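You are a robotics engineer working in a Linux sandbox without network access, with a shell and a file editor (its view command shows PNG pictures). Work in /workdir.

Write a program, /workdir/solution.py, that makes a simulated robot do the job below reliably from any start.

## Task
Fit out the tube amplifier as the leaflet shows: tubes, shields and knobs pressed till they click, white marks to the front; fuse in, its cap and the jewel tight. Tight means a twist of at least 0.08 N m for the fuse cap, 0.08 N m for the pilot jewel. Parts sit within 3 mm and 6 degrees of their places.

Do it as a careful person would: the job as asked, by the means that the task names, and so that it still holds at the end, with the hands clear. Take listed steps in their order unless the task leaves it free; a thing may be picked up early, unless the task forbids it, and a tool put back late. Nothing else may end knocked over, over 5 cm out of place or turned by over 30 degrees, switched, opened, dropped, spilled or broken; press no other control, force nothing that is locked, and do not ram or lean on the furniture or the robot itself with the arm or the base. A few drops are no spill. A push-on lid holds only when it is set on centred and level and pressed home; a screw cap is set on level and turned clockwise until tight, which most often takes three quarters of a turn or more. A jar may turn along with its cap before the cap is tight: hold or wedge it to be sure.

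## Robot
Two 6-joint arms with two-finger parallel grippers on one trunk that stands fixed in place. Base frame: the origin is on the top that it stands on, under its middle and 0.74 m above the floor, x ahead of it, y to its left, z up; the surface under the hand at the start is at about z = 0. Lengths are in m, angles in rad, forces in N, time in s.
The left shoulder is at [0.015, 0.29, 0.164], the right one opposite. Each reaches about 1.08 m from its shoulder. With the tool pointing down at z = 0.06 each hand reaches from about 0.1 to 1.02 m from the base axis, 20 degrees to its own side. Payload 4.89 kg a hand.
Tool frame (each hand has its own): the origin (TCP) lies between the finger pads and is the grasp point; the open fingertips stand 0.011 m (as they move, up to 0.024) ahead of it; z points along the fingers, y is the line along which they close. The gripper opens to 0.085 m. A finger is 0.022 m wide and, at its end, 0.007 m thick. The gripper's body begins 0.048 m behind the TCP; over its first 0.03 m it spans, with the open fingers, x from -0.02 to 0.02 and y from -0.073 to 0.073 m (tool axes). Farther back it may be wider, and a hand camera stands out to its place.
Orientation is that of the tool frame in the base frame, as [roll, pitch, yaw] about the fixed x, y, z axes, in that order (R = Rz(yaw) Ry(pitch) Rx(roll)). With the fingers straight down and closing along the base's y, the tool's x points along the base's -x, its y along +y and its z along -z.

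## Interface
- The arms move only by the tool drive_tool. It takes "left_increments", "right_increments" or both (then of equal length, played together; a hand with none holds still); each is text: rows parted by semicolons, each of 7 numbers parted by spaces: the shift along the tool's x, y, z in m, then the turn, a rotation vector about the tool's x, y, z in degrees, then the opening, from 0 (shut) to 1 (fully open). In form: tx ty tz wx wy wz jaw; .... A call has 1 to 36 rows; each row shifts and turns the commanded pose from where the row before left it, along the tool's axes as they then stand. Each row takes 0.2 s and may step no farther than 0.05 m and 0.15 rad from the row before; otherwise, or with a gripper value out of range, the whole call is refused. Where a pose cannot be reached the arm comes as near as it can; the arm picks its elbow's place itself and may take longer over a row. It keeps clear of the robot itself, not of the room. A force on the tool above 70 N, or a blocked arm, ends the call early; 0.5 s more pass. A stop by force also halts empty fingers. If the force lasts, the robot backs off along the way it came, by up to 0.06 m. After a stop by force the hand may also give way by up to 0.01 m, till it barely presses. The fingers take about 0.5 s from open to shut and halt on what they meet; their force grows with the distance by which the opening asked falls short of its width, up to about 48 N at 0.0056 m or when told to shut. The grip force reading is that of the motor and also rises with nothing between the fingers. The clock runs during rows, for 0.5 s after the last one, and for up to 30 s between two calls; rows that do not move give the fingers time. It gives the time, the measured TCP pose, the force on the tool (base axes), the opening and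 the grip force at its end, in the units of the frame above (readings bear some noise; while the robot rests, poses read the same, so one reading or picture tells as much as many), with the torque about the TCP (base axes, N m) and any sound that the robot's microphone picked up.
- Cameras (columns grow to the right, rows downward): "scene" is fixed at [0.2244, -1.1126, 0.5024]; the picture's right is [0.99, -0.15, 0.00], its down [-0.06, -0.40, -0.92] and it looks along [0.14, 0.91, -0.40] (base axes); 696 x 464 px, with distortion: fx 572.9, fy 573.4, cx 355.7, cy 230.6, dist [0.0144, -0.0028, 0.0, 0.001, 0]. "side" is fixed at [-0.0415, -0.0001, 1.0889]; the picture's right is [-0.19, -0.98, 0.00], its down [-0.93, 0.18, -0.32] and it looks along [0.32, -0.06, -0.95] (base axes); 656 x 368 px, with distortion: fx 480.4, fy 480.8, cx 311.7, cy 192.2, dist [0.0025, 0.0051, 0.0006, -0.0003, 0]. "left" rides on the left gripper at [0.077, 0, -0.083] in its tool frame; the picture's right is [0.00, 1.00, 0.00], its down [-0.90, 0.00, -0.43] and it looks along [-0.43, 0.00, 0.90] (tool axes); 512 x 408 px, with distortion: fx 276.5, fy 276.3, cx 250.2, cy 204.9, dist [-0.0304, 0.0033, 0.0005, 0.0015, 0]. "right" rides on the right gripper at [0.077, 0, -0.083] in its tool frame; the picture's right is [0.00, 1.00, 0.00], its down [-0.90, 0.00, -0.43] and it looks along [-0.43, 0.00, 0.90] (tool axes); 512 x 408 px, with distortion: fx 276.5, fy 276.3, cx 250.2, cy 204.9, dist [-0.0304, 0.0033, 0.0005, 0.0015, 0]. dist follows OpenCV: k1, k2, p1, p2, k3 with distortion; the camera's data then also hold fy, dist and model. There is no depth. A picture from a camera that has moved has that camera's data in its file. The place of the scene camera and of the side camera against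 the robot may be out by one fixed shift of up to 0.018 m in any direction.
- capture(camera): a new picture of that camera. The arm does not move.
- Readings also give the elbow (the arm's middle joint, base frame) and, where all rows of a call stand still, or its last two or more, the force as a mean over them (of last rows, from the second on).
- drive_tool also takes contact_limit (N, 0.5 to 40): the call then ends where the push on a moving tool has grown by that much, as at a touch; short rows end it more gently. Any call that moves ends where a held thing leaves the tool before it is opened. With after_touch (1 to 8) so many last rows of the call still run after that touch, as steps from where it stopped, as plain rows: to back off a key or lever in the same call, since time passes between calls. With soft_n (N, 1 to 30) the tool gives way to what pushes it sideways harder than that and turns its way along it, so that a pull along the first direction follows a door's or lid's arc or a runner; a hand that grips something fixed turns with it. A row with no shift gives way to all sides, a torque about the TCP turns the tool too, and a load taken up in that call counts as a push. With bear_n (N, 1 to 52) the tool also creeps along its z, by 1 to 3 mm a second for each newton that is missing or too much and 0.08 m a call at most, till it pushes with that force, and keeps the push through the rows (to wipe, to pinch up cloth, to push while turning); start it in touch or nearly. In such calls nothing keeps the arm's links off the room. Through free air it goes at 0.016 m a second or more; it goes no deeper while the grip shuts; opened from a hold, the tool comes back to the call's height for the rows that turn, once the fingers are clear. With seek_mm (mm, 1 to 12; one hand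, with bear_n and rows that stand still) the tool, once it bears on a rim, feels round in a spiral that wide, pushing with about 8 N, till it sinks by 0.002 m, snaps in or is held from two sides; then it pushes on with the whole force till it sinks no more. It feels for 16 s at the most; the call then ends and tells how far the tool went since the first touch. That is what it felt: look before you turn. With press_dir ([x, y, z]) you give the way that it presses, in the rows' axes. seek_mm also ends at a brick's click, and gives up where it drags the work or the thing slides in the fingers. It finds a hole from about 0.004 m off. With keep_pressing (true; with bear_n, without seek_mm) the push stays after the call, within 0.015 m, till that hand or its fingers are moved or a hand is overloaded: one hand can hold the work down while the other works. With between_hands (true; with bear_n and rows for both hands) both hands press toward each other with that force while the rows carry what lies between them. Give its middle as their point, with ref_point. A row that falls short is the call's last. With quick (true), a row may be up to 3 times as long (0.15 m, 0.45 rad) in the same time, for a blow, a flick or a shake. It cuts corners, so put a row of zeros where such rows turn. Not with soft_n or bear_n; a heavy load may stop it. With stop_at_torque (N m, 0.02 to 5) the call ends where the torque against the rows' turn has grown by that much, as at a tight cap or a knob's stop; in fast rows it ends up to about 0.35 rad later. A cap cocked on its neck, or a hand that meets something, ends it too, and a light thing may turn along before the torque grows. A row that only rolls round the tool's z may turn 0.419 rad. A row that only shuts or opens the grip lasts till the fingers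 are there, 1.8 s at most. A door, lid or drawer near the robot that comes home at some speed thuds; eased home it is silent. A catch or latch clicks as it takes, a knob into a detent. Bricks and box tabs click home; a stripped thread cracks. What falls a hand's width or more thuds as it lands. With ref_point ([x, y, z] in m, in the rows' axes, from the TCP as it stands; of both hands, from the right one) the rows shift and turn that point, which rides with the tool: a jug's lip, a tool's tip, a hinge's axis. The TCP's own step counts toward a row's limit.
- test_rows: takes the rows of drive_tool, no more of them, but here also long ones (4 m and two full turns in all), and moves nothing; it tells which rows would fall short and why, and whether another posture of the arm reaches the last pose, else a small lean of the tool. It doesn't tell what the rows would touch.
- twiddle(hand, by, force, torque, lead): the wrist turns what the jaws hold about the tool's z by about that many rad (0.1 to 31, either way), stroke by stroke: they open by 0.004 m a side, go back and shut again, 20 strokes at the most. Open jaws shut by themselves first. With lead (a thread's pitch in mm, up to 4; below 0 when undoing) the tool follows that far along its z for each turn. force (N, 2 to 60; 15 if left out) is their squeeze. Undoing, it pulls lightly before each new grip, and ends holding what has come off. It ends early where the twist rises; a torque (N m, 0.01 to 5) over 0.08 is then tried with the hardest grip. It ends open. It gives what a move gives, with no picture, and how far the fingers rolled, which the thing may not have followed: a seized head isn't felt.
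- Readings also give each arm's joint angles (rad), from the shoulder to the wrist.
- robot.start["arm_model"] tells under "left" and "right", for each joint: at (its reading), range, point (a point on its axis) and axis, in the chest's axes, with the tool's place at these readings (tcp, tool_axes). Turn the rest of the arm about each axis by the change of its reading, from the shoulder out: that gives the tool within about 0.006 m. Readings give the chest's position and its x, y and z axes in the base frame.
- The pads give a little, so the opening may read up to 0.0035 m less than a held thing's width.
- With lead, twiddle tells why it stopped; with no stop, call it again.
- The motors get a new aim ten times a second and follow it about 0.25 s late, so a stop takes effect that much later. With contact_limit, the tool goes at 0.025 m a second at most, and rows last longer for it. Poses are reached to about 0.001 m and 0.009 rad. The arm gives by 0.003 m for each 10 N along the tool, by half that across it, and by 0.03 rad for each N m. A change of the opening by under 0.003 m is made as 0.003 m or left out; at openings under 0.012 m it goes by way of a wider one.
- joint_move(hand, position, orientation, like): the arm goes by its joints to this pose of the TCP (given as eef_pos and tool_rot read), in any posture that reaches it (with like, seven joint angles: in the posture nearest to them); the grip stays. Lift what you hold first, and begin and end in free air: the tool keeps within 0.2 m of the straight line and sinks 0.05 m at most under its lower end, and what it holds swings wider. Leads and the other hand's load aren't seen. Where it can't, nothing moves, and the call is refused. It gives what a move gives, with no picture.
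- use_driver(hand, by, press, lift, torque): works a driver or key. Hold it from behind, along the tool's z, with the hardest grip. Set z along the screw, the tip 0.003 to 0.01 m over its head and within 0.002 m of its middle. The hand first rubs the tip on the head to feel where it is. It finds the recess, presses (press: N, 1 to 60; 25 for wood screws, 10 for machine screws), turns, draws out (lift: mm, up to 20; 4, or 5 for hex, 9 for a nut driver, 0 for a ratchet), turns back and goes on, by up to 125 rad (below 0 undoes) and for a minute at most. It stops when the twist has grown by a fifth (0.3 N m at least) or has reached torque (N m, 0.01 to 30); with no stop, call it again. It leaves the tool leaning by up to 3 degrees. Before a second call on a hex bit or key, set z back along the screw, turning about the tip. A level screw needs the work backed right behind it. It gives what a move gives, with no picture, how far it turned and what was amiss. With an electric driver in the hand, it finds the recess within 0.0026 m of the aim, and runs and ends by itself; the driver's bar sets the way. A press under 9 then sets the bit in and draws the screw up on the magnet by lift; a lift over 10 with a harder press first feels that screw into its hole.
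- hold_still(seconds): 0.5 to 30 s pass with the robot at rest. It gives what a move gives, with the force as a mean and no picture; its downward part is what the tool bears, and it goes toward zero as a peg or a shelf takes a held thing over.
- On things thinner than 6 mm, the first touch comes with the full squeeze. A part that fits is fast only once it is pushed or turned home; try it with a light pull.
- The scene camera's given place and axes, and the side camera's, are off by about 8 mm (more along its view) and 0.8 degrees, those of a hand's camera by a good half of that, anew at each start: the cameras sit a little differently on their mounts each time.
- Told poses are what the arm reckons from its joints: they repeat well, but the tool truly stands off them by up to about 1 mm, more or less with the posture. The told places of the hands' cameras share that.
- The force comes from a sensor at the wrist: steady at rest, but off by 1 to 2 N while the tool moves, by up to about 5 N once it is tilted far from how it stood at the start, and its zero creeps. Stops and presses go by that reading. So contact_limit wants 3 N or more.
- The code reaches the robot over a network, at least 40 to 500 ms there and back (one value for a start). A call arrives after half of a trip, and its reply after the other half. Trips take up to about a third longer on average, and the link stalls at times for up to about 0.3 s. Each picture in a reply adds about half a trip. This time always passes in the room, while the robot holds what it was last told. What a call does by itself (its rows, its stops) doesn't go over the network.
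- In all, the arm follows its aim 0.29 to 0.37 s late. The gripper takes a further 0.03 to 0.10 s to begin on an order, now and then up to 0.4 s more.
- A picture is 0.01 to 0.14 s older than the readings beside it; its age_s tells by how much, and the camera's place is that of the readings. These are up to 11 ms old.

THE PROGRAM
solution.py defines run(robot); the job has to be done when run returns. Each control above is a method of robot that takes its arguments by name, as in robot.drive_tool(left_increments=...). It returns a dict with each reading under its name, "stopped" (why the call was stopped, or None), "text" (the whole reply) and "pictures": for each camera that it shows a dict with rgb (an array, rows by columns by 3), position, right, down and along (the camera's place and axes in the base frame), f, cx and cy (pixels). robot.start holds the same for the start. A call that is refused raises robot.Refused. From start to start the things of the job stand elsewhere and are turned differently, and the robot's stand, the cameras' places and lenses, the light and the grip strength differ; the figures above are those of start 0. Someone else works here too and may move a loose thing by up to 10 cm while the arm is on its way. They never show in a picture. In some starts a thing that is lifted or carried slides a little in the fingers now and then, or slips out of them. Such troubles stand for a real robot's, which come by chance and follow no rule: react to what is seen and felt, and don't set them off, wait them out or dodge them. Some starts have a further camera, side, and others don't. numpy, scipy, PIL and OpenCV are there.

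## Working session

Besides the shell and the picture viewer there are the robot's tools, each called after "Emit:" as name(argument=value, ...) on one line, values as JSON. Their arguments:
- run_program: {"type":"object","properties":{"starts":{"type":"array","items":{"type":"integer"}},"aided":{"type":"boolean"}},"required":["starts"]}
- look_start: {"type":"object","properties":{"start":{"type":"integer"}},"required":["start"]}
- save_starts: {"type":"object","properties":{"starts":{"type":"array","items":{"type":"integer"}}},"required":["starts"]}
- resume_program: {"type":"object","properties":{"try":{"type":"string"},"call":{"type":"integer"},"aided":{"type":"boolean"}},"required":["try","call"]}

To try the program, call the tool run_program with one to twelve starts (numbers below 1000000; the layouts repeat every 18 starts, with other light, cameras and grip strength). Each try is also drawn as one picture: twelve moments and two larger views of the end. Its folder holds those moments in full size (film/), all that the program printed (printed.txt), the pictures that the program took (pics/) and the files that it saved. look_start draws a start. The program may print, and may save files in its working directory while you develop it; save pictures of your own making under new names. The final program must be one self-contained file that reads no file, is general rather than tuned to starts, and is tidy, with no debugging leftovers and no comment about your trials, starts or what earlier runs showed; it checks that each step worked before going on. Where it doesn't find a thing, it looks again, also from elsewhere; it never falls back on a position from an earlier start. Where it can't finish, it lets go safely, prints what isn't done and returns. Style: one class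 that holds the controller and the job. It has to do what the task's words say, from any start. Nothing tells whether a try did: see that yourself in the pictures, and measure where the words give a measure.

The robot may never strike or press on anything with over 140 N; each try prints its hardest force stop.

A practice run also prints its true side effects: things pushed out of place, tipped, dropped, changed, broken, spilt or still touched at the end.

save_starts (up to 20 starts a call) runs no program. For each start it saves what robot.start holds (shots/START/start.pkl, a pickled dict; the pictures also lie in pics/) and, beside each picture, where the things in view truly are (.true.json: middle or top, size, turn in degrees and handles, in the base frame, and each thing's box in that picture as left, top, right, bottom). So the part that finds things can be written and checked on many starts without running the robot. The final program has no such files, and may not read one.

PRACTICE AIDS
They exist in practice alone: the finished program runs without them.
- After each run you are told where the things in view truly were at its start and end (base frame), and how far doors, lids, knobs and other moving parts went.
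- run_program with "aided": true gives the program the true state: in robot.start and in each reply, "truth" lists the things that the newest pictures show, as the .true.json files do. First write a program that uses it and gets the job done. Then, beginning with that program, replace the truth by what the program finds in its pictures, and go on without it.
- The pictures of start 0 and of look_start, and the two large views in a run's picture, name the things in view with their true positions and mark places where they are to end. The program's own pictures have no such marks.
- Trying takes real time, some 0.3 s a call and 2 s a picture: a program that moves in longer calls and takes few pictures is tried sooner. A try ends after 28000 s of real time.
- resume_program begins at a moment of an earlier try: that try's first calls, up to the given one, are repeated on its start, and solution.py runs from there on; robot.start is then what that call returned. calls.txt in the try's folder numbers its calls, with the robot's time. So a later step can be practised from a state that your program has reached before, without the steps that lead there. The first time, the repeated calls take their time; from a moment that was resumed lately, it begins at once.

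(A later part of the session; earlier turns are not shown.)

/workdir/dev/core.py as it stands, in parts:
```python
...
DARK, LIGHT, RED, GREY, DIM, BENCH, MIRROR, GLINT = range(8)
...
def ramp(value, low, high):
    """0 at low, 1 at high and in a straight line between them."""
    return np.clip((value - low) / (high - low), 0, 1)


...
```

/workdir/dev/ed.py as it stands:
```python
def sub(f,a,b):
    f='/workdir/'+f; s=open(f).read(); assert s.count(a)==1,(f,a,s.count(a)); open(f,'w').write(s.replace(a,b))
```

```bash
cd /workdir && cat src/e_parts.py src/z_run.py dev/mk.sh dev/harness.py dev/off.py dev/x2.py
```

```text
    # ---- The loose parts

    def palette(self, view):
        """The colours of the mat, the table and the deck as this camera sees them."""
        x, y = np.meshgrid(np.arange(-0.24, 0.24, 0.008), np.arange(-0.46, 0.46, 0.008))
        ground = cv2.dilate(self.ground(), disc(2))
        palette = self.palettes[view.hand]
        for name, height, share in (("mat", MAT, 50), ("table", 0.0, 50), ("deck", DECK, 70)):
            points = self.on_amp(np.stack([x, y, np.full_like(x, height)], -1).reshape(-1, 3))
            points = points[abs(self.height_at(ground, points) - height) < 0.001]
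            points = points[self.in_sight(view, points, ground)]
            if len(points) > 250 or (len(points) and name not in palette):
                palette[name] = np.percentile(sample(view.rgb, self.project(view, points)), share, axis=0)
        return palette

    def shades(self, view):
        """How well each pixel agrees with each shade and, last, with the bare bench: -1 to 1."""
        if view.shades is None:
            palette = self.palette(view)
            white = palette["deck"] * [0.92, 1.0, 1.18]

            def tint(rgb):
                logs = np.log(rgb / white + 0.04)
                return logs - logs.mean(-1, keepdims=True)

            tints = tint(view.rgb)
            bench = np.zeros_like(view.grey)
            for name, dimmest in (("mat", 0.2), ("table", 0.25)):
                own = tint(palette[name])
                likeness = ramp(tints @ own / (own @ own), 0.3, 0.6)
                bench = np.maximum(bench, likeness * ramp(view.grey / palette[name].mean(), dimmest, dimmest + 0.15))
            red = ramp(tints[..., 0] - tints[..., 1], 0.55, 0.85)
            bench = bench * (1 - red)
            grey = (1 - bench) * (1 - red)
            glow = view.grey / white.mean()
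            view.bench = bench.astype(np.float32)
            shares = [grey * ramp(glow, 0.65, 0.45), grey * ramp(glow, 0.25, 0.45), red, grey,
                      ramp(glow, 0.55, 0.35), bench]
            known = view.open * self.unblocked(view)
            view.known = known
            view.shades = [((2 * share - 1) * known).astype(np.float32) for share in shares]
        return view.shades

    def unblocked(self, view):
        """1 for the pixels that the amplifier does not fill."""
        mask = np.ones(view.grey.shape, np.uint8)
        for x0, x1, y0, y1, top in BLOCKS:
            if top >= DECK:
                corners = self.on_amp(list(product((x0, x1), (y0, y1), (MAT, top))))
                pixels = np.clip(self.project(view, corners), -3000, 3000).astype(np.int32)
                cv2.fillConvexPoly(mask, cv2.convexHull(pixels), 0)
        return cv2.erode(mask, disc(1))

    def sketch(self, view, part):
        """How a part would look: the corner of a patch, and in it each shade's and a border's share."""
        rings = self.shell(np.zeros(3), part.axis, 1.0, 0)[:24]
        eye = (self.eye(view)[0] - part.foot) @ part.axis * 1000
        lying = abs(part.axis[2]) < 0.5
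        layers = []
        for low, inner, high, outer, shade in sorted(part.kind.bands, key=lambda band: -abs(band[0] + band[2] - 2 * eye)):
            points = np.concatenate([low * part.axis + inner * rings, high * part.axis + outer * rings])
            shade = LYING_SHADES.get(shade, shade) if lying else shade
            layers.append((self.project(view, part.foot + points / 1000), shade))
        pixels = np.concatenate([layer[0] for layer in layers])
        corner = np.floor(pixels.min(0)) - 5
        size = np.ceil(pixels.max(0) - corner).astype(int) + 6
        if size.max() > 300:
            return None
        labels = np.full(size[::-1] * 3, 255, np.uint8)
        for outline, shade in layers:
            fine = np.rint(((outline - corner) * 3 + 1) * 16).astype(np.int32)
            cv2.fillConvexPoly(labels, cv2.convexHull(fine), shade, shift=4)
        labels[(labels == 255) & (cv2.erode(labels, disc(12)) < 255)] = BENCH
        shares = {shade: cv2.resize(np.float32(labels == shade), tuple(size), interpolation=cv2.INTER_AREA)
                  for shade in range(MIRROR) if (labels == shade).any()}
        inside = sum(share.sum() for shade, share in shares.items() if shade != BENCH)
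        return corner, {shade: share * (0.4 / share.sum() if shade == BENCH else 0.6 / inside)
                        for shade, share in shares.items()}

    def match(self, views, part, reach):
        """The part shifted, by up to this much, to where it fits the pictures best; with a score."""
        ticks = np.linspace(-reach, reach, 21)
        shifts = np.stack([*np.meshgrid(ticks, ticks), np.zeros((21, 21))], -1)
        middle = part.foot + part.axis * part.kind.length * 0.6
        total, weight = np.zeros((21, 21)), 0.0
        for view in views:
            drawn = self.sketch(view, part)
            if drawn is None:
                continue
            corner, shares = drawn
            moves = self.project(view, middle + shifts) - self.project(view, middle)
            margin = int(np.abs(moves).max()) + 2
            rows, columns = shares[BENCH].shape
            window = np.float32([[1, 0, margin - corner[0]], [0, 1, margin - corner[1]]])
            size = (columns + 2 * margin, rows + 2 * margin)
            shades = self.shades(view)
            known = cv2.warpAffine(view.known, window, size)[margin:-margin, margin:-margin]
            seen = (known * sum(shares.values())).sum()
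            if seen > 0.5:
                scores = sum(cv2.matchTemplate(cv2.warpAffine(shades[shade], window, size), share, cv2.TM_CCORR)
                             for shade, share in shares.items())
                total += sample(scores, moves + margin)
                weight += seen
        best = np.unravel_index(total.argmax(), total.shape)
        found = Record(**vars(part))
        found.foot = part.foot + shifts[best]
        found.score = total[best] / max(weight, 0.9, 0.5 * len(views))
        return found

    @staticmethod
    def resting(name, middle, axis, floor):
        """A part that rests on this floor with its middle over this point."""
        kind = KINDS[name]
        lift = kind.radius if abs(axis[2]) < 0.5 else kind.length / 2
        foot = np.array([*middle[:2], floor + lift]) - axis * kind.length / 2
        return Record(name=name, kind=kind, foot=foot, axis=axis, mark=None, score=0.0)

    @staticmethod
    def middle(part):
        return part.foot + part.axis * part.kind.length / 2

    def refine(self, views, part, reach):
        """Fit a part's place, and its heading if it lies, more and more finely."""
        part = self.match(views, part, reach)
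        for turn, reach in ((8, 0.004), (4, 0.002), (2, 0.002)):
            tries = [part]
            if abs(part.axis[2]) < 0.5:
                for sign in (-1, 1):
                    tries.append(Record(**vars(part)))
                    tries[-1].axis = spin(sign * turn) @ part.axis
                    tries[-1].foot = self.middle(part) - tries[-1].axis * part.kind.length / 2
            part = max((self.match(views, guess, reach) for guess in tries), key=lambda fit: fit.score)
        return part

    def seeds(self, view):
        """Rays through the blobs of a picture that are as thick as a part."""
        self.shades(view)
        blobs = np.uint8((view.bench < 0.5) & (view.known > 0.5))
        blobs = cv2.morphologyEx(blobs, cv2.MORPH_CLOSE, disc(1))
        place, axes = self.eye(view)
        pixel = place[2] / view.focus[0]
        depth = cv2.GaussianBlur(cv2.distanceTransform(blobs, cv2.DIST_L2, 5), (0, 0), 1.0) * pixel
        peaks = (depth == cv2.dilate(depth, disc(0.012 / pixel))) & (depth > 0.005) & (depth < 0.022)
        centres = cv2.connectedComponentsWithStats(cv2.dilate(np.uint8(peaks), disc(2)))[3][1:]
        return np.c_[(centres - view.middle) / view.focus, np.ones(len(centres))] @ axes.T

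    def guesses(self, view, ray, names, floors):
        """Each way in which a part of these kinds might rest where a ray meets the bench."""
        place = self.eye(view)[0]

        def meet(height):
            return place + ray * (height - place[2]) / ray[2]

        floor = float(self.height_at(floors, meet(0.022)))
        x, y = (meet(0.022) - self.on_amp([0, 0, 0])) @ spin(self.amp[2])[:, :2]
        if floor > MAT + 0.001 or ray[2] > -0.3 or abs(x) > 0.32 or abs(y) > 0.53:
            return []
        guesses = []
        for name in names:
            kind = KINDS[name]
            axes = [UP, -UP] if name == "jewel" else [UP]
            if name != "knob":
                axes += [level(angle) for angle in range(0, 180 if name in ("shield", "fuse cap") else 360, 20)]
            for axis in axes:
                height = kind.radius if abs(axis[2]) < 0.5 else kind.length * (1.0 if name == "shield" else 0.6)
                guesses.append(self.resting(name, meet(floor + height), axis, floor))
        return guesses

    def detect(self, views, names):
        """The parts of these kinds that the pictures show, the surest first."""
        floors = self.fixtures()
        tried, found = [], []
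        for view in views:
            for ray in self.seeds(view):
                guesses = self.guesses(view, ray, names, floors)
                if not guesses or any(np.linalg.norm(self.middle(guesses[0]) - point) < 0.012 for point in tried):
                    continue
                tried.append(self.middle(guesses[0]))
                fits = [self.match([view], guess, 0.008 + guess.kind.length / 6) for guess in guesses]
                fits = [fit for fit in sorted(fits, key=lambda fit: -fit.score)[:8] if fit.score > 0.35]
                fits = sorted((self.match(views, fit, 0.008) for fit in fits), key=lambda fit: -fit.score)
                found += [self.refine(views, fit, 0.004) for fit in fits[:3]]
        return sorted(found, key=lambda part: -part.score)

    def read_mark(self, view, part):
        """The bearing of an upright part's white mark and how well it stands out in a picture."""
        low, inner, high, outer = np.array(part.kind.mark) / 1000
        angles = np.radians(np.arange(360.0))
        out = np.c_[np.cos(angles), np.sin(angles), np.zeros(360)]
        along = np.linspace(0, 1, 8)[:, None, None]
        line = part.foot + (low + along * (high - low)) * UP + (inner + along * (outer - inner)) * out
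        across = np.arange(-16, 17) * 0.0002
        pixels = self.project(view, line + across[:, None, None, None] * np.cross(UP, out))
        white = sample(view.rgb.min(2), pixels).mean(1)
        core = (white[8:-14] + white[11:-11] + white[14:-8]) / 3
        flanks = np.maximum(white[1:-21], white[21:-1])
        rays = self.eye(view)[0] - line[4]
        facing = (rays * out).sum(1) / np.linalg.norm(rays, axis=1)
        seen = (sample(view.open, pixels[16]).min(0) > 0.99) & (facing > (0.25 if inner == outer else -1))
        strength = seen * (core - flanks) / (core + flanks + 20) * (1 - 0.1 * (across[11:-11, None] / 0.001) ** 2)
        best = np.unravel_index(strength.argmax(), strength.shape)
        offsets = wrap(np.arange(360.0) - best[1])
        weights = np.maximum(strength - 0.85 * strength[best], 0).sum(0) * (abs(offsets) < 20)
        return best[1] + offsets @ weights / max(weights.sum(), 1e-9), strength[best]

    def read_hole(self, view, part):
        """How clearly the end of a part that faces the camera shows a round hole, and which end it is."""
        toward = np.sign((self.eye(view)[0] - self.middle(part)) @ part.axis)
        centre = self.middle(part) + toward * part.axis * part.kind.length / 2
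        ring = self.shell(np.zeros(3), part.axis, 1.0, 0)[:24]
        radius = part.kind.hole[1] / 1000
        inner, outer = (self.project(view, centre + (radius + gap) * ring) for gap in (-0.0014, 0.0014))
        shifts = np.array(list(product(np.arange(-7, 7.1, 0.5), repeat=2)))[:, None]
        inside, outside = (np.log(sample(view.rgb, pixels + shifts) + 8) for pixels in (inner, outer))
        steps = outside - inside
        mean = steps.mean(1, keepdims=True)
        steps = (steps * mean).sum(2) / np.maximum(np.linalg.norm(mean, axis=2), 1e-6)
        return np.percentile(steps, 15, axis=1).max(), toward



def run(robot):
    Fitter(robot).work()
#!/bin/sh
# mk.sh [experiment]: build solution.py
cd /workdir
cat src/[a-y]_*.py > dev/core.py
if [ -n "$1" ]; then cat dev/core.py dev/harness.py dev/$1.py > solution.py; else cat dev/core.py src/z_run.py > solution.py; fi
python -m py_compile solution.py

import builtins, pickle, time, traceback
def log(*a):
    with open('log.txt','a') as f: builtins.print(*a,file=f)
NAMES={'rectifier':'rectifier tube','power tube':'power tube','preamp tube':'preamp tube','shield':'tube shield','fuse':'glass fuse','fuse cap':'fuse cap','jewel':'pilot jewel','knob':'amplifier knob'}
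class Dev(Fitter):
    n=0; tag='v'; keep=True
    def view_of(s,hand,picture):
        v=super().view_of(hand,picture); s.n+=1; v.n=s.n
        if s.keep:
            pic=dict(picture); rgb=pic.pop('rgb'); name='v%03d_%s'%(s.n,s.tag); cv2.imwrite(name+'.png',rgb[...,::-1])
            h=s.held[hand]
            pickle.dump(dict(pic=pic,hand=hand,read={k:x for k,x in s.readings.items() if k not in('pictures','arm_model')},mounts=dict(s.mounts),amp=s.amp,
                hold=None if h is None else dict(name=h.part.name,foot=h.foot,axis=h.axis),
                parts=[{k:x for k,x in vars(p).items() if k!='kind'} for p in s.parts]),open(name+'.pkl','wb'))
        return v
    def t(s): return round(s.readings['time_s'],1)
"""offline access to saved views"""
import sys,glob,pickle,numpy as np,cv2,os
sys.path.insert(0,'/workdir/dev')
from core import *
import core
START=pickle.load(open('/workdir/shots/0/start.pkl','rb'))
NAMES={'rectifier':'rectifier tube','power tube':'power tube','preamp tube':'preamp tube','shield':'tube shield','fuse':'glass fuse','fuse cap':'fuse cap','jewel':'pilot jewel','knob':'amplifier knob'}
def fitter(cls=Fitter): return cls(Record(start=START))
def load(s,f,state=False):
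    d=pickle.load(open(f[:-4]+'.pkl','rb')); pic=dict(d['pic']); pic['rgb']=cv2.imread(f[:-4]+'.png')[...,::-1]
    s.readings.update(d['read'])
    if state:
        s.mounts=d['mounts']; s.amp=d['amp']; s.parts=[Record(kind=KINDS[p['name']],**p) for p in d['parts']]
    h=d['hold']; s.held={k:None for k in SIDES}
    if h: s.held[d['hand']]=Record(part=Record(name=h['name'],kind=KINDS[h['name']]),foot=h['foot'],axis=h['axis'])
    v=s.view_of(d['hand'],pic); v.truth=d['read'].get('truth'); v.raw=pic['rgb']; v.d=d; v.file=f
    return v
def run(robot):
    s=Dev(robot); T0=robot.start['truth']
    o=np.array([t for t in T0 if t['name']=='rectifier tube'][0]['centre'])*[1,1,0]; A=o+[0.05,-0.305,0]
    rng=np.random.default_rng(int(robot.start['left_eef_pos'][0]*1e4))
    INV={v:k for k,v in NAMES.items()}
    def first(h,c,d,opts):
        for yaw,tilt in opts:
            v=s.view_from(h,np.array(c),d,yaw,tilt)
            if v is not None: return v
        log('  none for',s.tag)
    try:
        s.use('left'); s.tag='find'; s.find_amp('left'); s.clutter[:]=0
        X=CORNER[0]+np.arange(CELLS[0])*CELL
        s.clutter[:,:int((o[1]-.48+.9)/.002)]=np.clip(2*(X-o[0]-.23),0,.27)[:,None]
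        s.clutter[:,int((o[1]+.08+.9)/.002):]=.077*((X>.25)&(X<.5))[:,None]
        for t in T0:
            if t['name'] in INV:
                k=KINDS[INV[t['name']]]; ax=UP if t['tilt']<45 else level(t['yaw'])
                s.parts.append(Record(name=INV[t['name']],kind=k,foot=np.array(t['centre'])-ax*k.length/2,axis=ax))
        for h in SIDES:
            if h=='left' and rng.random()<0.5 and o[1]<0.35: continue
            s.use(h); s.tag='cal'; s.calibrate(h)
            log(h,s.t(),((s.amp[:2]-A[:2])*1000).round(2),s.amp[2].round(2),(s.mounts[h][:3]*1000).round(1),np.degrees(s.mounts[h][3:]).round(2))
            s.tag='survey'
            if h=='left': L=[([0.0,0.27,0.03],0.30,0,25.4),([0.02,0.27,0.03],0.26,-90,-10),([0.02,0.27,0.03],0.26,45,-10)]
            else: L=[([0.05,-0.29,0.0],0.42,0,25.4),([0.0,-0.29,0.0],0.30,120,15),([0.07,-0.31,0.0],0.30,60,10)]
            for c,d,yaw,tilt in L:
                v=s.view_from(h,s.on_amp(c),d,yaw,tilt); log('  survey',c,yaw,tilt,v is not None,s.t())
            for t in list(s.readings['truth'])+[t for t in T0 if not any(np.linalg.norm(np.subtract(t['centre'],u['centre']))<.025 for u in s.readings['truth'])]:
                if t['name'] not in INV or (t['centre'][1]>A[1])!=(h=='left'): continue
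                name=INV[t['name']]; s.tag=name.replace(' ',''); c=np.array(t['centre']); y0=t['yaw']+90 if name in('rectifier','power tube') else rng.uniform(-60,180)*(-SIDES[h])
                if t['tilt']<45 or t['tilt']>135:
                    if name in('preamp tube','shield') and rng.random()<.4: continue
                    first(h,c,0.18,[(y0+d,tilt) for tilt in(0,20,-20,35,-35) for d in(0,40,-40,80,-80,120,-120,180)])
                else:
                    s.tag+='L'
                    for e in(0,180): first(h,c,0.18,[(t['yaw']+e+d,tilt) for tilt in(-20,-5) for d in(0,25,-25)])
                    first(h,c,0.18,[(t['yaw']+e,tilt) for tilt in(25,10) for e in(0,180,90,-90)])
        log('end',s.t())
    except Exception: log(traceback.format_exc())
```

```bash
cd /workdir && cat dev/t1.py dev/t6.py dev/t5.py dev/mont.py dev/crops.py dev/ed.py tabl.py; ls runs/022_start36 | head -80; ls runs
```

```text
from crops import *
import time
INV={v:k for k,v in NAMES.items()}
R=['shield','knob','fuse cap','jewel']
for run in sorted(glob.glob('../runs/022*')):
    if len(sys.argv)>1 and run[-2:] not in sys.argv[1:]: continue
    s=fitter(); vs=[v for v in (load(s,f,True) for f in sorted(glob.glob(run+'/v*survey.png'))) if v.hand=='right']; s.parts=[]
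    T={}
    for v in vs:
        for t in v.truth:
            if INV.get(t['name']) in R: T[(t['name'],round(t['centre'][0],2),round(t['centre'][1],2))]=t
    c=time.process_time(); F=s.detect(vs,R); print(run[-2:],len(vs),'cpu',round(time.process_time()-c,1))
    used=set(); out=[]
    def d(p): return '%s%s%.2f'%(p.name[0],'^v-'[0 if p.axis[2]>.5 else 1 if p.axis[2]<-.5 else 2],p.score)
    for t in T.values():
        near=[(i,p) for i,p in enumerate(F) if np.linalg.norm(s.middle(p)[:2]-t['centre'][:2])<.025]; used|={i for i,p in near}
        if not near: out.append('MISS '+t['name']); continue
        p=near[0][1]; ok=p.name==INV[t['name']] and abs(np.degrees(np.arccos(p.axis[2]))-t['tilt'])<30
        alt=[q for i,q in near if q.name!=p.name or abs(q.axis[2]-p.axis[2])>.5]
        out.append(('' if ok else 'WRONG(%s) '%t['name'])+d(p)+'/%.1f'%(np.linalg.norm(s.middle(p)[:2]-t['centre'][:2])*1000)+('('+d(alt[0])+')' if alt else ''))
    print('  ',' '.join(out)); print('   other',[d(p) for i,p in enumerate(F) if i not in used][:4])
    ims=[]
    for v in vs: ims.append(np.uint8(127+127*np.dstack([v.shades[DARK],v.shades[LIGHT],v.shades[RED]]))[::-1,::-1])
    cv2.imwrite('/tmp/sh%s.png'%run[-2:],np.hstack(ims))
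from crops import *
from ov import overlay
ims=[]; 
def zones(s,v,p):
    c,sh=s.sketch(v,p); o={}
    for k,m in sh.items():
        W=np.float32([[1,0,-c[0]],[0,1,-c[1]]]); o[k]=round(float((cv2.warpAffine(s.shades(v)[k],W,m.shape[::-1])*m).sum()/m.sum()),2)
    return o
for run in ('36','46','44','51'):
    s=fitter(); fs=sorted(glob.glob('../runs/022_start%s/v*.png'%run)); vs=[v for v in (load(s,f,True) for f in fs if 'survey' in f) if v.hand=='right']
    F=[p for p in s.detect(vs,['jewel']) if p.axis[2]>.5][:4]; got=[]
    for p in F:
        if any(np.linalg.norm(p.foot-q)<.01 for q in got): continue
        got.append(p.foot); print(run,p.foot.round(3),round(p.score,2),[zones(s,v,p) for v in vs[:2]]); ims+= [overlay(s,vs[1],p,20,150),overlay(s,vs[1],p,20,150,True)]
        for f in fs:
            if 'jewel' in f or 'cap' in f:
                v=load(s,f,True); q=s.refine([v],p,.004)
                if q.score>.3: print('     ',round(q.score,2),zones(s,v,q))
sheet(ims,10)
from crops import *
import collections
res=collections.defaultdict(list); s=fitter()
for f in sorted(glob.glob('../runs/022*/v*.png')):
    tag=os.path.basename(f)[5:-4]
    if tag not in('survey','knob','rectifier','powertube','shieldL','fusecapL','fusecap'): continue
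    v=load(s,f,True); s.shades(v)
    if tag=='survey':
        if v.hand=='left':
            for t in v.truth:
                if t['name'] in('rectifier tube','power tube'):
                    p=s.refine([v],s.resting(t['name'].replace('rectifier tube','rectifier'),np.array(t['centre']),UP,.0145),.004); a,st=s.read_mark(v,p)
                    res['sv'].append('%.0f/%.2f/%d'%(wrap(a-t['yaw']+90),st,abs(wrap(t['yaw']-90-bearing(s.eye(v)[0]-p.foot)))))
        continue
    name=tagname(f); t=near_truth(s,v,name)
    if t is None: continue
    c=np.array(t['centre']); k=KINDS[name]
    ax=UP if t['tilt']<45 else level(t['yaw']) if name=='shield' else level(t['yaw']+90)
    floor=0 if c[2]<0.015 else 0.012 if name not in('rectifier','power tube') else 0.0145
    p=s.refine([v],s.resting(name,c,ax,floor),0.008)
    if k.mark: a,st=s.read_mark(v,p); res[tag].append('%.1f/%.2f'%(wrap(a-t['yaw']+90),st))
    else:
        d=s.eye(v)[0]-c; cs=abs(d@p.axis)/np.linalg.norm(d)
        if cs>.25: h,tw=s.read_hole(v,p); res[tag+str(int(tw))].append('%.2f@%.1f'%(h,cs))
for k,r in res.items(): print(k,' '.join(r[:45]))
import sys,cv2,numpy as np
out,cols,scale=sys.argv[1],int(sys.argv[2]),float(sys.argv[3]); ims=[]
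for f in sys.argv[4:]:
    crop=None
    if '@' in f: f,c=f.split('@'); crop=[int(v) for v in c.split(',')]
    im=cv2.imread(f)
    if crop: im=im[crop[1]:crop[3],crop[0]:crop[2]]
    if scale<0: im=im[::-1,::-1]
    im=cv2.resize(im,None,fx=abs(scale),fy=abs(scale),interpolation=cv2.INTER_CUBIC)
    cv2.putText(im,f.split('/')[-1][:-4],(3,12),0,0.45,(0,255,255),1); ims.append(im)
H=max(i.shape[0] for i in ims);W=max(i.shape[1] for i in ims)
ims=[cv2.copyMakeBorder(i,0,H-i.shape[0],0,W-i.shape[1],0) for i in ims]
while len(ims)%cols: ims.append(ims[0]*0)
cv2.imwrite(out,np.vstack([np.hstack(ims[i:i+cols]) for i in range(0,len(ims),cols)]))
from off import *
def near_truth(s,v,name):
    ts=[t for t in v.truth if t['name']==NAMES[name]]
    if not ts: return None
    return min(ts,key=lambda t:np.linalg.norm(s.project(v,np.array(t['centre']))-v.middle))
TAGS={k.replace(' ',''):k for k in NAMES}
def tagname(f):
    t=os.path.basename(f)[5:-4]; return TAGS[t.rstrip('L')]
def crop(im,c,r,z):
    M=np.array([[-1/z,0,c[0]+r],[0,-1/z,c[1]+r]]); return cv2.warpAffine(im,M,(round(2*r*z),)*2,flags=cv2.INTER_CUBIC|cv2.WARP_INVERSE_MAP)
def sheet(ims,cols,out='/tmp/m.png'):
    while len(ims)%cols: ims.append(ims[0]*0)
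    cv2.imwrite(out,np.vstack([np.hstack(ims[i:i+cols]) for i in range(0,len(ims),cols)]))
if __name__=='__main__':
    r=int(sys.argv[1]); z=float(sys.argv[2]); cols=int(sys.argv[3]); ims=[]; s=fitter()
    for f in filter(os.path.exists,sys.argv[4:]):
        v=load(s,f,True); t=near_truth(s,v,tagname(f)); c=v.middle if t is None else s.project(v,np.array(t['centre']))
        im=crop((255*(v.raw[...,::-1]/255)**0.7).astype(np.uint8),c,r,z); d=s.eye(v)[0]-(t['centre'] if t else 0)
        cv2.putText(im,'%s %s y%d T%d'%(f.split('start')[1][:2],os.path.basename(f)[1:4],wrap(t['yaw']-bearing(d)),t['tilt']) if t else '-',(2,11),0,0.4,(0,255,255)); ims.append(im)
    sheet(ims,cols)
def sub(f,a,b):
    f='/workdir/'+f; s=open(f).read(); assert s.count(a)==1,(f,a,s.count(a)); open(f,'w').write(s.replace(a,b))
import json,glob,pickle,sys,numpy as np
for s in range(20):
    th={}
    for f in sorted(glob.glob(f'shots/{s}/pics/*.true.json')):
        for t in json.load(open(f))['things']:
            th[(t['name'],tuple(t['centre']))]=t
    r=[t for t in th.values() if t['name']=='rectifier tube'][0]
    o=np.array(r['centre'][:2]); a=np.radians(r['yaw']+40)
    R=np.array([[np.cos(a),np.sin(a)],[-np.sin(a),np.cos(a)]])
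    print('==',s,r['centre'],r['yaw'],len(th))
    out=[]
    for k in sorted(th):
        t=th[k]
        p=(R@(np.array(t['centre'][:2])-o)*1000).round().astype(int)
        n=t['name'].split()[-1] if 'tube' not in t['name'].split()[-1] else t['name'].split()[0]
        key=(n,p[0],p[1],round(t.get('yaw',999)-np.degrees(a)))
        if n in('rectifier','preamp','power','leaflet','fuse') and s not in (0,13): 
            out.append(f"{n[:3]}{key[3]}") ; continue
        out.append(f"{n}({p[0]},{p[1]},{int(t['centre'][2]*1000)}) y{key[3]}"+(f" T{t['tilt']}" if t.get('tilt') else ''))
    print('   ','; '.join(out))
calls.txt
film
film.png
log.txt
pics
printed.txt
solution.py
v001_find.pkl
v001_find.png
v002_cal.pkl
v002_cal.png
v003_cal.pkl
v003_cal.png
v004_cal.pkl
v004_cal.png
v005_cal.pkl
v005_cal.png
v006_survey.pkl
v006_survey.png
v007_survey.pkl
v007_survey.png
v008_survey.pkl
v008_survey.png
v009_shield.pkl
v009_shield.png
v010_shield.pkl
v010_shield.png
v011_shieldL.pkl
v011_shieldL.png
v012_shieldL.pkl
v012_shieldL.png
v013_shieldL.pkl
v013_shieldL.png
v014_fusecap.pkl
v014_fusecap.png
v015_jewel.pkl
v015_jewel.png
v016_knob.pkl
v016_knob.png
v017_knob.pkl
v017_knob.png
v018_knob.pkl
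v018_knob.png
v019_knob.pkl
v019_knob.png
003_start0
004_start7
005_start7
006_start7
007_start7
008_start7
009_start7
010_start7
011_start7
012_start16
013_start16
014_start16
014_start7
015_start16
015_start7
016_start1
016_start10
016_start11
016_start2
016_start25
016_start26
016_start3
016_start4
016_start5
016_start8
017_start10
018_start11
018_start26
018_start27
018_start30
018_start32
018_start33
018_start4
018_start5
019_start33
020_start0
020_start15
021_start0
021_start15
022_start36
022_start37
022_start39
022_start42
022_start44
022_start45
022_start46
022_start48
022_start49
022_start51
```

View /workdir/start0/pics/000_side.png

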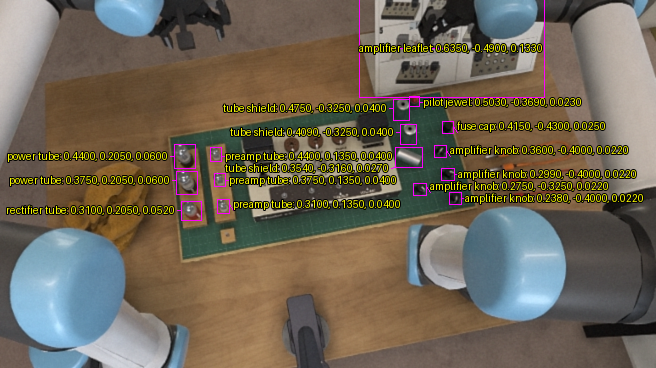

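```bash
cd /workdir && python tabl.py | head -36 | sed -e 's/pre-\?[0-9]*; //g' -e 's/pow-\?[0-9]*; //g' | cut -c1-600; rm -f /tmp/m.png; python dev/mont.py /tmp/m.png 3 -1 runs/022_start36/v001_find.png runs/022_start36/v006_survey.png runs/022_start36/v007_survey.png runs/022_start51/v001_find.png $(ls runs/022_start51/v*survey.png | tail -3 | head -2)
```

```text
== 0 [0.31, 0.205, 0.052] -40.0 16
    knob(-72,-605,22) y-110; knob(-35,-530,22) y-55; knob(-11,-605,22) y-20; knob(50,-605,22) y-140; leaflet(325,-695,133) y-90; cap(105,-635,25) y-93; jewel(193,-574,23) y-120; power(65,0,60) y-65; power(130,0,60) y-150; preamp(0,-70,40) y-90; preamp(65,-70,40) y-90; preamp(130,-70,40) y-90; rectifier(0,0,52) y-40; shield(44,-521,27) y53 T90; shield(99,-530,40) y-90; shield(165,-530,40) y-90
== 1 [0.26, 0.305, 0.052] -40.0 16
    knob(-72,-605,22) y-110; knob(-36,-548,22) y-95; knob(-11,-605,22) y-20; knob(65,-596,22) y-146; cap(193,-676,10) y4 T89; fus-90; jewel(114,-651,23) y-43; rec-40; shield(33,-530,40) y-90; shield(99,-530,40) y-90; shield(162,-545,27) y-42 T90
== 2 [0.26, 0.255, 0.052] -40.0 16
    knob(-72,-605,22) y-110; knob(-35,-530,22) y-55; knob(-11,-605,22) y-20; knob(64,-623,22) y-68; lea-90; cap(150,-635,25) y-124; jewel(197,-599,23) y-69; rec-40; shield(33,-530,40) y-90; shield(99,-530,40) y-90; shield(164,-547,27) y104 T90
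== 3 [0.26, 0.305, 0.052] -40.0 16
    knob(-72,-605,22) y-110; knob(-42,-546,22) y81; knob(-11,-605,22) y-20; knob(44,-623,22) y-37; cap(88,-677,10) y176 T89; fus-90; jewel(184,-600,23) y40; rec-40; shield(33,-530,40) y-90; shield(99,-530,40) y-90; shield(165,-530,40) y-90
== 4 [0.31, 0.255, 0.052] -40.0 16
    knob(-72,-605,22) y-110; knob(-35,-530,22) y-55; knob(-11,-605,22) y-20; knob(50,-605,22) y-140; lea-90; cap(194,-644,25) y-123; jewel(70,-649,23) y-1; rec-40; shield(33,-530,40) y-90; shield(99,-530,40) y-90; shield(165,-530,40) y-90
== 5 [0.26, 0.305, 0.052] -40.0 16
    knob(-72,-605,22) y-110; knob(-48,-516,22) y-52; knob(-11,-605,22) y-20; knob(50,-605,22) y-140; lea-90; cap(183,-653,25) y88; jewel(109,-587,23) y-64; rec-40; shield(33,-530,40) y-90; shield(99,-530,40) y-90; shield(165,-530,40) y-90
== 6 [0.26, 0.355, 0.052] -40.0 16
    knob(-72,-618,22) y-64; knob(-35,-530,22) y-55; knob(-11,-605,22) y-20; knob(50,-605,22) y-140; lea-90; cap(92,-580,25) y-91; jewel(148,-689,11) y180 T165; rec-40; shield(52,-537,27) y0 T90; shield(99,-530,40) y-90; shield(165,-530,40) y-90
== 7 [0.26, 0.305, 0.052] -40.0 16
    knob(-72,-605,22) y-110; knob(-35,-530,22) y-55; knob(-11,-605,22) y-20; knob(50,-605,22) y-140; lea-89; cap(107,-605,25) y-90; jewel(69,-653,23) y-111; rec-40; shield(33,-530,40) y-90; shield(99,-530,40) y-90; shield(165,-530,40) y-90
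== 8 [0.31, 0.255, 0.052] -40.0 16
    knob(-74,-617,22) y-38; knob(-43,-511,22) y29; knob(-11,-605,22) y-20; knob(50,-605,22) y-140; lea-90; cap(53,-650,25) y18; jewel(93,-714,10) y3 T90; rec-40; shield(33,-530,40) y-90; shield(99,-530,40) y-90; shield(165,-530,40) y-90
== 9 [0.26, 0.305, 0.052] -40.0 16
    knob(-72,-605,22) y-110; knob(-35,-530,22) y-55; knob(-11,-605,22) y-20; knob(50,-605,22) y-140; lea-90; cap(154,-570,25) y-179; jewel(117,-699,11) y31 T165; rec-40; shield(41,-537,27) y-42 T90; shield(99,-530,40) y-90; shield(165,-530,40) y-90
== 10 [0.26, 0.355, 0.052] -40.0 16
    knob(-72,-605,22) y-110; knob(-50,-521,22) y95; knob(-11,-605,22) y-20; knob(66,-596,22) y68; lea-90; cap(162,-680,10) y-4 T89; jewel(154,-583,23) y-72; rec-40; shield(33,-530,40) y-90; shield(99,-530,40) y-90; shield(165,-530,40) y-90
== 11 [0.26, 0.305, 0.052] -40.0 16
    knob(-72,-605,22) y-110; knob(-20,-525,22) y13; knob(-11,-605,22) y-20; knob(50,-605,22) y-140; lea-90; cap(193,-643,25) y100; jewel(138,-720,10) y-5 T90; rec-40; shield(33,-530,40) y-90; shield(99,-530,40) y-90; shield(165,-530,40) y-90
== 12 [0.31, 0.405, 0.052] -40.0 16
    knob(-72,-605,22) y-110; knob(-35,-530,22) y-55; knob(-11,-605,22) y-20; knob(64,-596,22) y-111; cap(202,-638,25) y124; fus-90; jewel(130,-711,10) y168 T90; rec-40; shield(33,-530,40) y-90; shield(99,-530,40) y-90; shield(182,-549,27) y73 T90
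== 13 [0.26, 0.205, 0.052] -40.0 16
    knob(-72,-605,22) y-110; knob(-16,-544,22) y-59; knob(-11,-605,22) y-20; knob(50,-605,22) y-140; cap(72,-684,10) y174 T90; jewel(205,-589,23) y93; power(65,0,60) y-65; power(130,0,60) y-150; preamp(0,-70,40) y-90; preamp(65,-70,40) y-90; preamp(130,-70,40) y-90; rectifier(0,0,52) y-40; lead(-75,-855,3) y999; shield(33,-530,40) y-90; shield(110,-547,27) y-66 T90; shield(165,-530,40) y-90
== 14 [0.26, 0.305, 0.052] -40.0 16
    knob(-72,-605,22) y-110; knob(-35,-530,22) y-55; knob(-11,-605,22) y-20; knob(50,-605,22) y-140; lea-90; cap(107,-605,25) y-90; jewel(121,-649,23) y37; rec-40; shield(27,-543,27) y-85 T90; shield(99,-530,40) y-90; shield(165,-530,40) y-90
== 15 [0.31, 0.405, 0.052] -40.0 16
    knob(-72,-605,22) y-110; knob(-35,-530,22) y-55; knob(-11,-605,22) y-20; knob(50,-605,22) y-140; lea-90; cap(127,-633,25) y-67; jewel(78,-701,10) y80 T90; rec-40; shield(19,-541,27) y89 T90; shield(102,-543,27) y-86 T90; shield(165,-530,40) y-90
== 16 [0.31, 0.355, 0.052] -40.0 16
    knob(-72,-605,22) y-110; knob(-52,-540,22) y175; knob(-11,-605,22) y-20; knob(50,-605,22) y-140; cap(107,-631,25) y114; fus-90; jewel(140,-573,23) y177; rec-40; shield(33,-530,40) y-90; shield(99,-530,40) y-90; shield(165,-530,40) y-90
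== 17 [0.31, 0.255, 0.052] -40.0 16
    knob(-72,-605,22) y-110; knob(-35,-530,22) y-55; knob(-11,-605,22) y-20; knob(50,-605,22) y-140; cap(184,-585,25) y65; fus-90; jewel(56,-652,23) y161; rec-40; shield(33,-530,40) y-90; shield(99,-530,40) y-90; shield(165,-530,40) y-90
```

View /tmp/m.png

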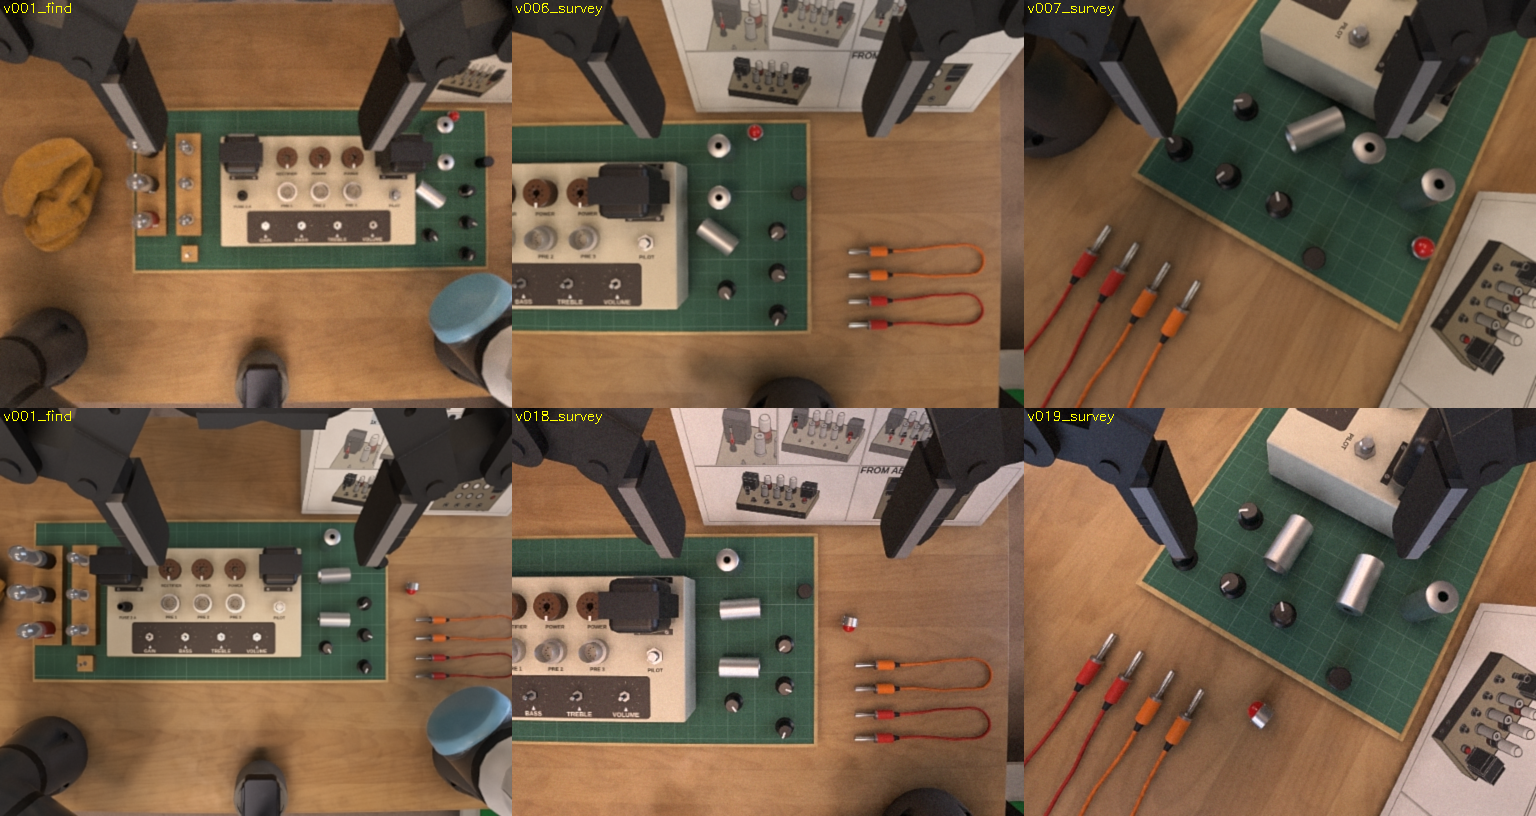

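```bash
cd /workdir/dev && python - <<'E'
from ed import sub
sub('src/e_parts.py','''            shares = [grey * ramp(glow, 0.65, 0.45), grey * ramp(glow, 0.25, 0.45), red, grey,
                      ramp(glow, 0.55, 0.35), bench]
''','''            shares = [grey * ramp(glow, 0.65, 0.45), grey * ramp(glow, 0.25, 0.45), red, grey,
                      ramp(glow, 0.55, 0.35), bench - red, 0.5 - red]
''')
sub('src/e_parts.py','for shade in range(MIRROR) if (labels == shade).any()}','for shade in range(GLINT) if (labels == shade).any()}')
sub('src/e_parts.py','if shade != BENCH)\n','if shade < BENCH)\n')
sub('src/e_parts.py','seen = (known * sum(shares.values())).sum()','seen = sum((known * share).sum() for shade, share in shares.items() if shade != MIRROR)')
E
cd .. && sh dev/mk.sh && cd dev && python t1.py
```

```text
36 3 cpu 6.0
   s^0.93/0.5(s-0.31) s^0.89/0.9(s-0.31) s-0.81/2.2(s^0.46) f^0.81/0.6(f-0.62) j^0.67/0.5 k^0.76/1.6(f^0.63) k^0.81/0.9(f^0.65) k^0.80/0.5(f^0.69) k^0.78/1.5(f^0.70)
   other ['s-0.51', 's-0.50', 'j^0.30', 'j-0.28']
37 3 cpu 9.1
   s-0.82/1.9 s^0.88/0.8(s-0.28) s^0.88/1.0(s-0.24) f-0.72/0.9(f^0.63) j^0.62/0.9 k^0.79/1.2(f^0.63) k^0.82/1.2(f^0.59) k^0.81/1.0(f^0.58) k^0.78/1.6(f^0.68)
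   other ['s-0.45', 's-0.45', 's-0.45', 's-0.44']
39 3 cpu 10.7
   s^0.93/0.5(s-0.27) s^0.90/0.2(s-0.30) s^0.90/0.2(s-0.27) WRONG(fuse cap) f^0.75/1.3(f-0.72) j^0.69/1.6 k^0.76/1.4(j-0.56) k^0.82/0.7(j-0.48) k^0.80/1.1(j-0.56) k^0.77/1.7(f^0.66)
   other ['s-0.54', 's-0.54', 's-0.54', 's-0.52']
42 3 cpu 7.7
   s^0.92/0.7(s-0.29) s^0.80/0.9(s-0.42) s-0.77/1.7 f^0.79/1.3(f-0.60) jv0.66/2.5(k^0.34) k^0.78/1.8(j-0.58) k^0.83/0.8(f^0.53) k^0.81/1.0(j-0.57) k^0.78/1.4(f^0.58)
   other ['s-0.48', 's-0.47', 's-0.44', 's-0.43']
44 3 cpu 7.7
   s^0.89/0.7(s-0.24) s^0.86/1.4(s-0.31) s^0.88/0.9(s-0.23) f^0.73/0.6(j-0.54) j-0.70/1.1 k^0.74/1.8(f^0.57) k^0.82/0.6(j-0.50) k^0.79/1.6(f^0.59) k^0.77/2.2(f^0.68)
   other ['j-0.53', 's-0.52', 's-0.52', 's-0.52']
45 3 cpu 7.4
   s^0.93/0.7(s-0.31) s^0.92/0.8(s-0.32) s-0.84/2.7 f^0.71/1.4(j-0.63) jv0.88/3.1 k^0.78/1.2(f^0.58) k^0.82/0.8(f^0.54) k^0.82/0.9(f^0.58) k^0.80/0.8(f^0.68)
   other ['s-0.48', 's-0.48', 's-0.48', 's-0.44']
46 3 cpu 5.8
   s^0.92/0.4(s-0.34) s^0.89/0.8(s-0.28) s^0.90/0.6(s-0.24) f-0.68/0.6(f^0.62) j^0.60/0.2 k^0.78/1.3(f^0.64) k^0.82/0.7(f^0.62) k^0.80/1.1(f^0.66) k^0.77/1.0(j-0.56)
   other ['j-0.33', 'j-0.33', 'j-0.32', 'j-0.32']
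48 3 cpu 4.9
   s-0.84/1.2(s^0.51) s^0.91/1.2(s-0.31) s^0.90/1.0(s-0.23) f^0.60/1.5(j-0.50) j-0.76/1.2 k^0.75/1.7(f^0.59) k^0.72/1.2(f^0.53) k^0.73/2.0(f^0.53) k^0.75/2.3(f^0.63)
   other ['j^0.33', 'j^0.32', 's-0.29', 'j-0.27']
49 3 cpu 7.4
   s^0.93/1.2(s-0.31) s-0.81/2.9 s^0.90/1.0(s-0.27) WRONG(fuse cap) f^0.74/2.0(f-0.71) j^0.75/1.2 k^0.78/1.4(f^0.61) k^0.83/0.9(f^0.64) k^0.81/1.0(f^0.69) k^0.76/1.0(f^0.67)
   other ['s-0.53', 's-0.53', 's-0.49', 's-0.49']
51 3 cpu 5.9
   s^0.92/1.5(s-0.25) s-0.84/4.0(s^0.52) s-0.85/1.4(s^0.51) f^0.79/1.1(f-0.60) j-0.78/0.5 k^0.78/1.8(f^0.58) k^0.79/1.4(f^0.47) k^0.80/1.1(f^0.55) k^0.78/1.3(f^0.57)
   other ['s-0.49', 's-0.48', 's-0.44', 's-0.38']
```

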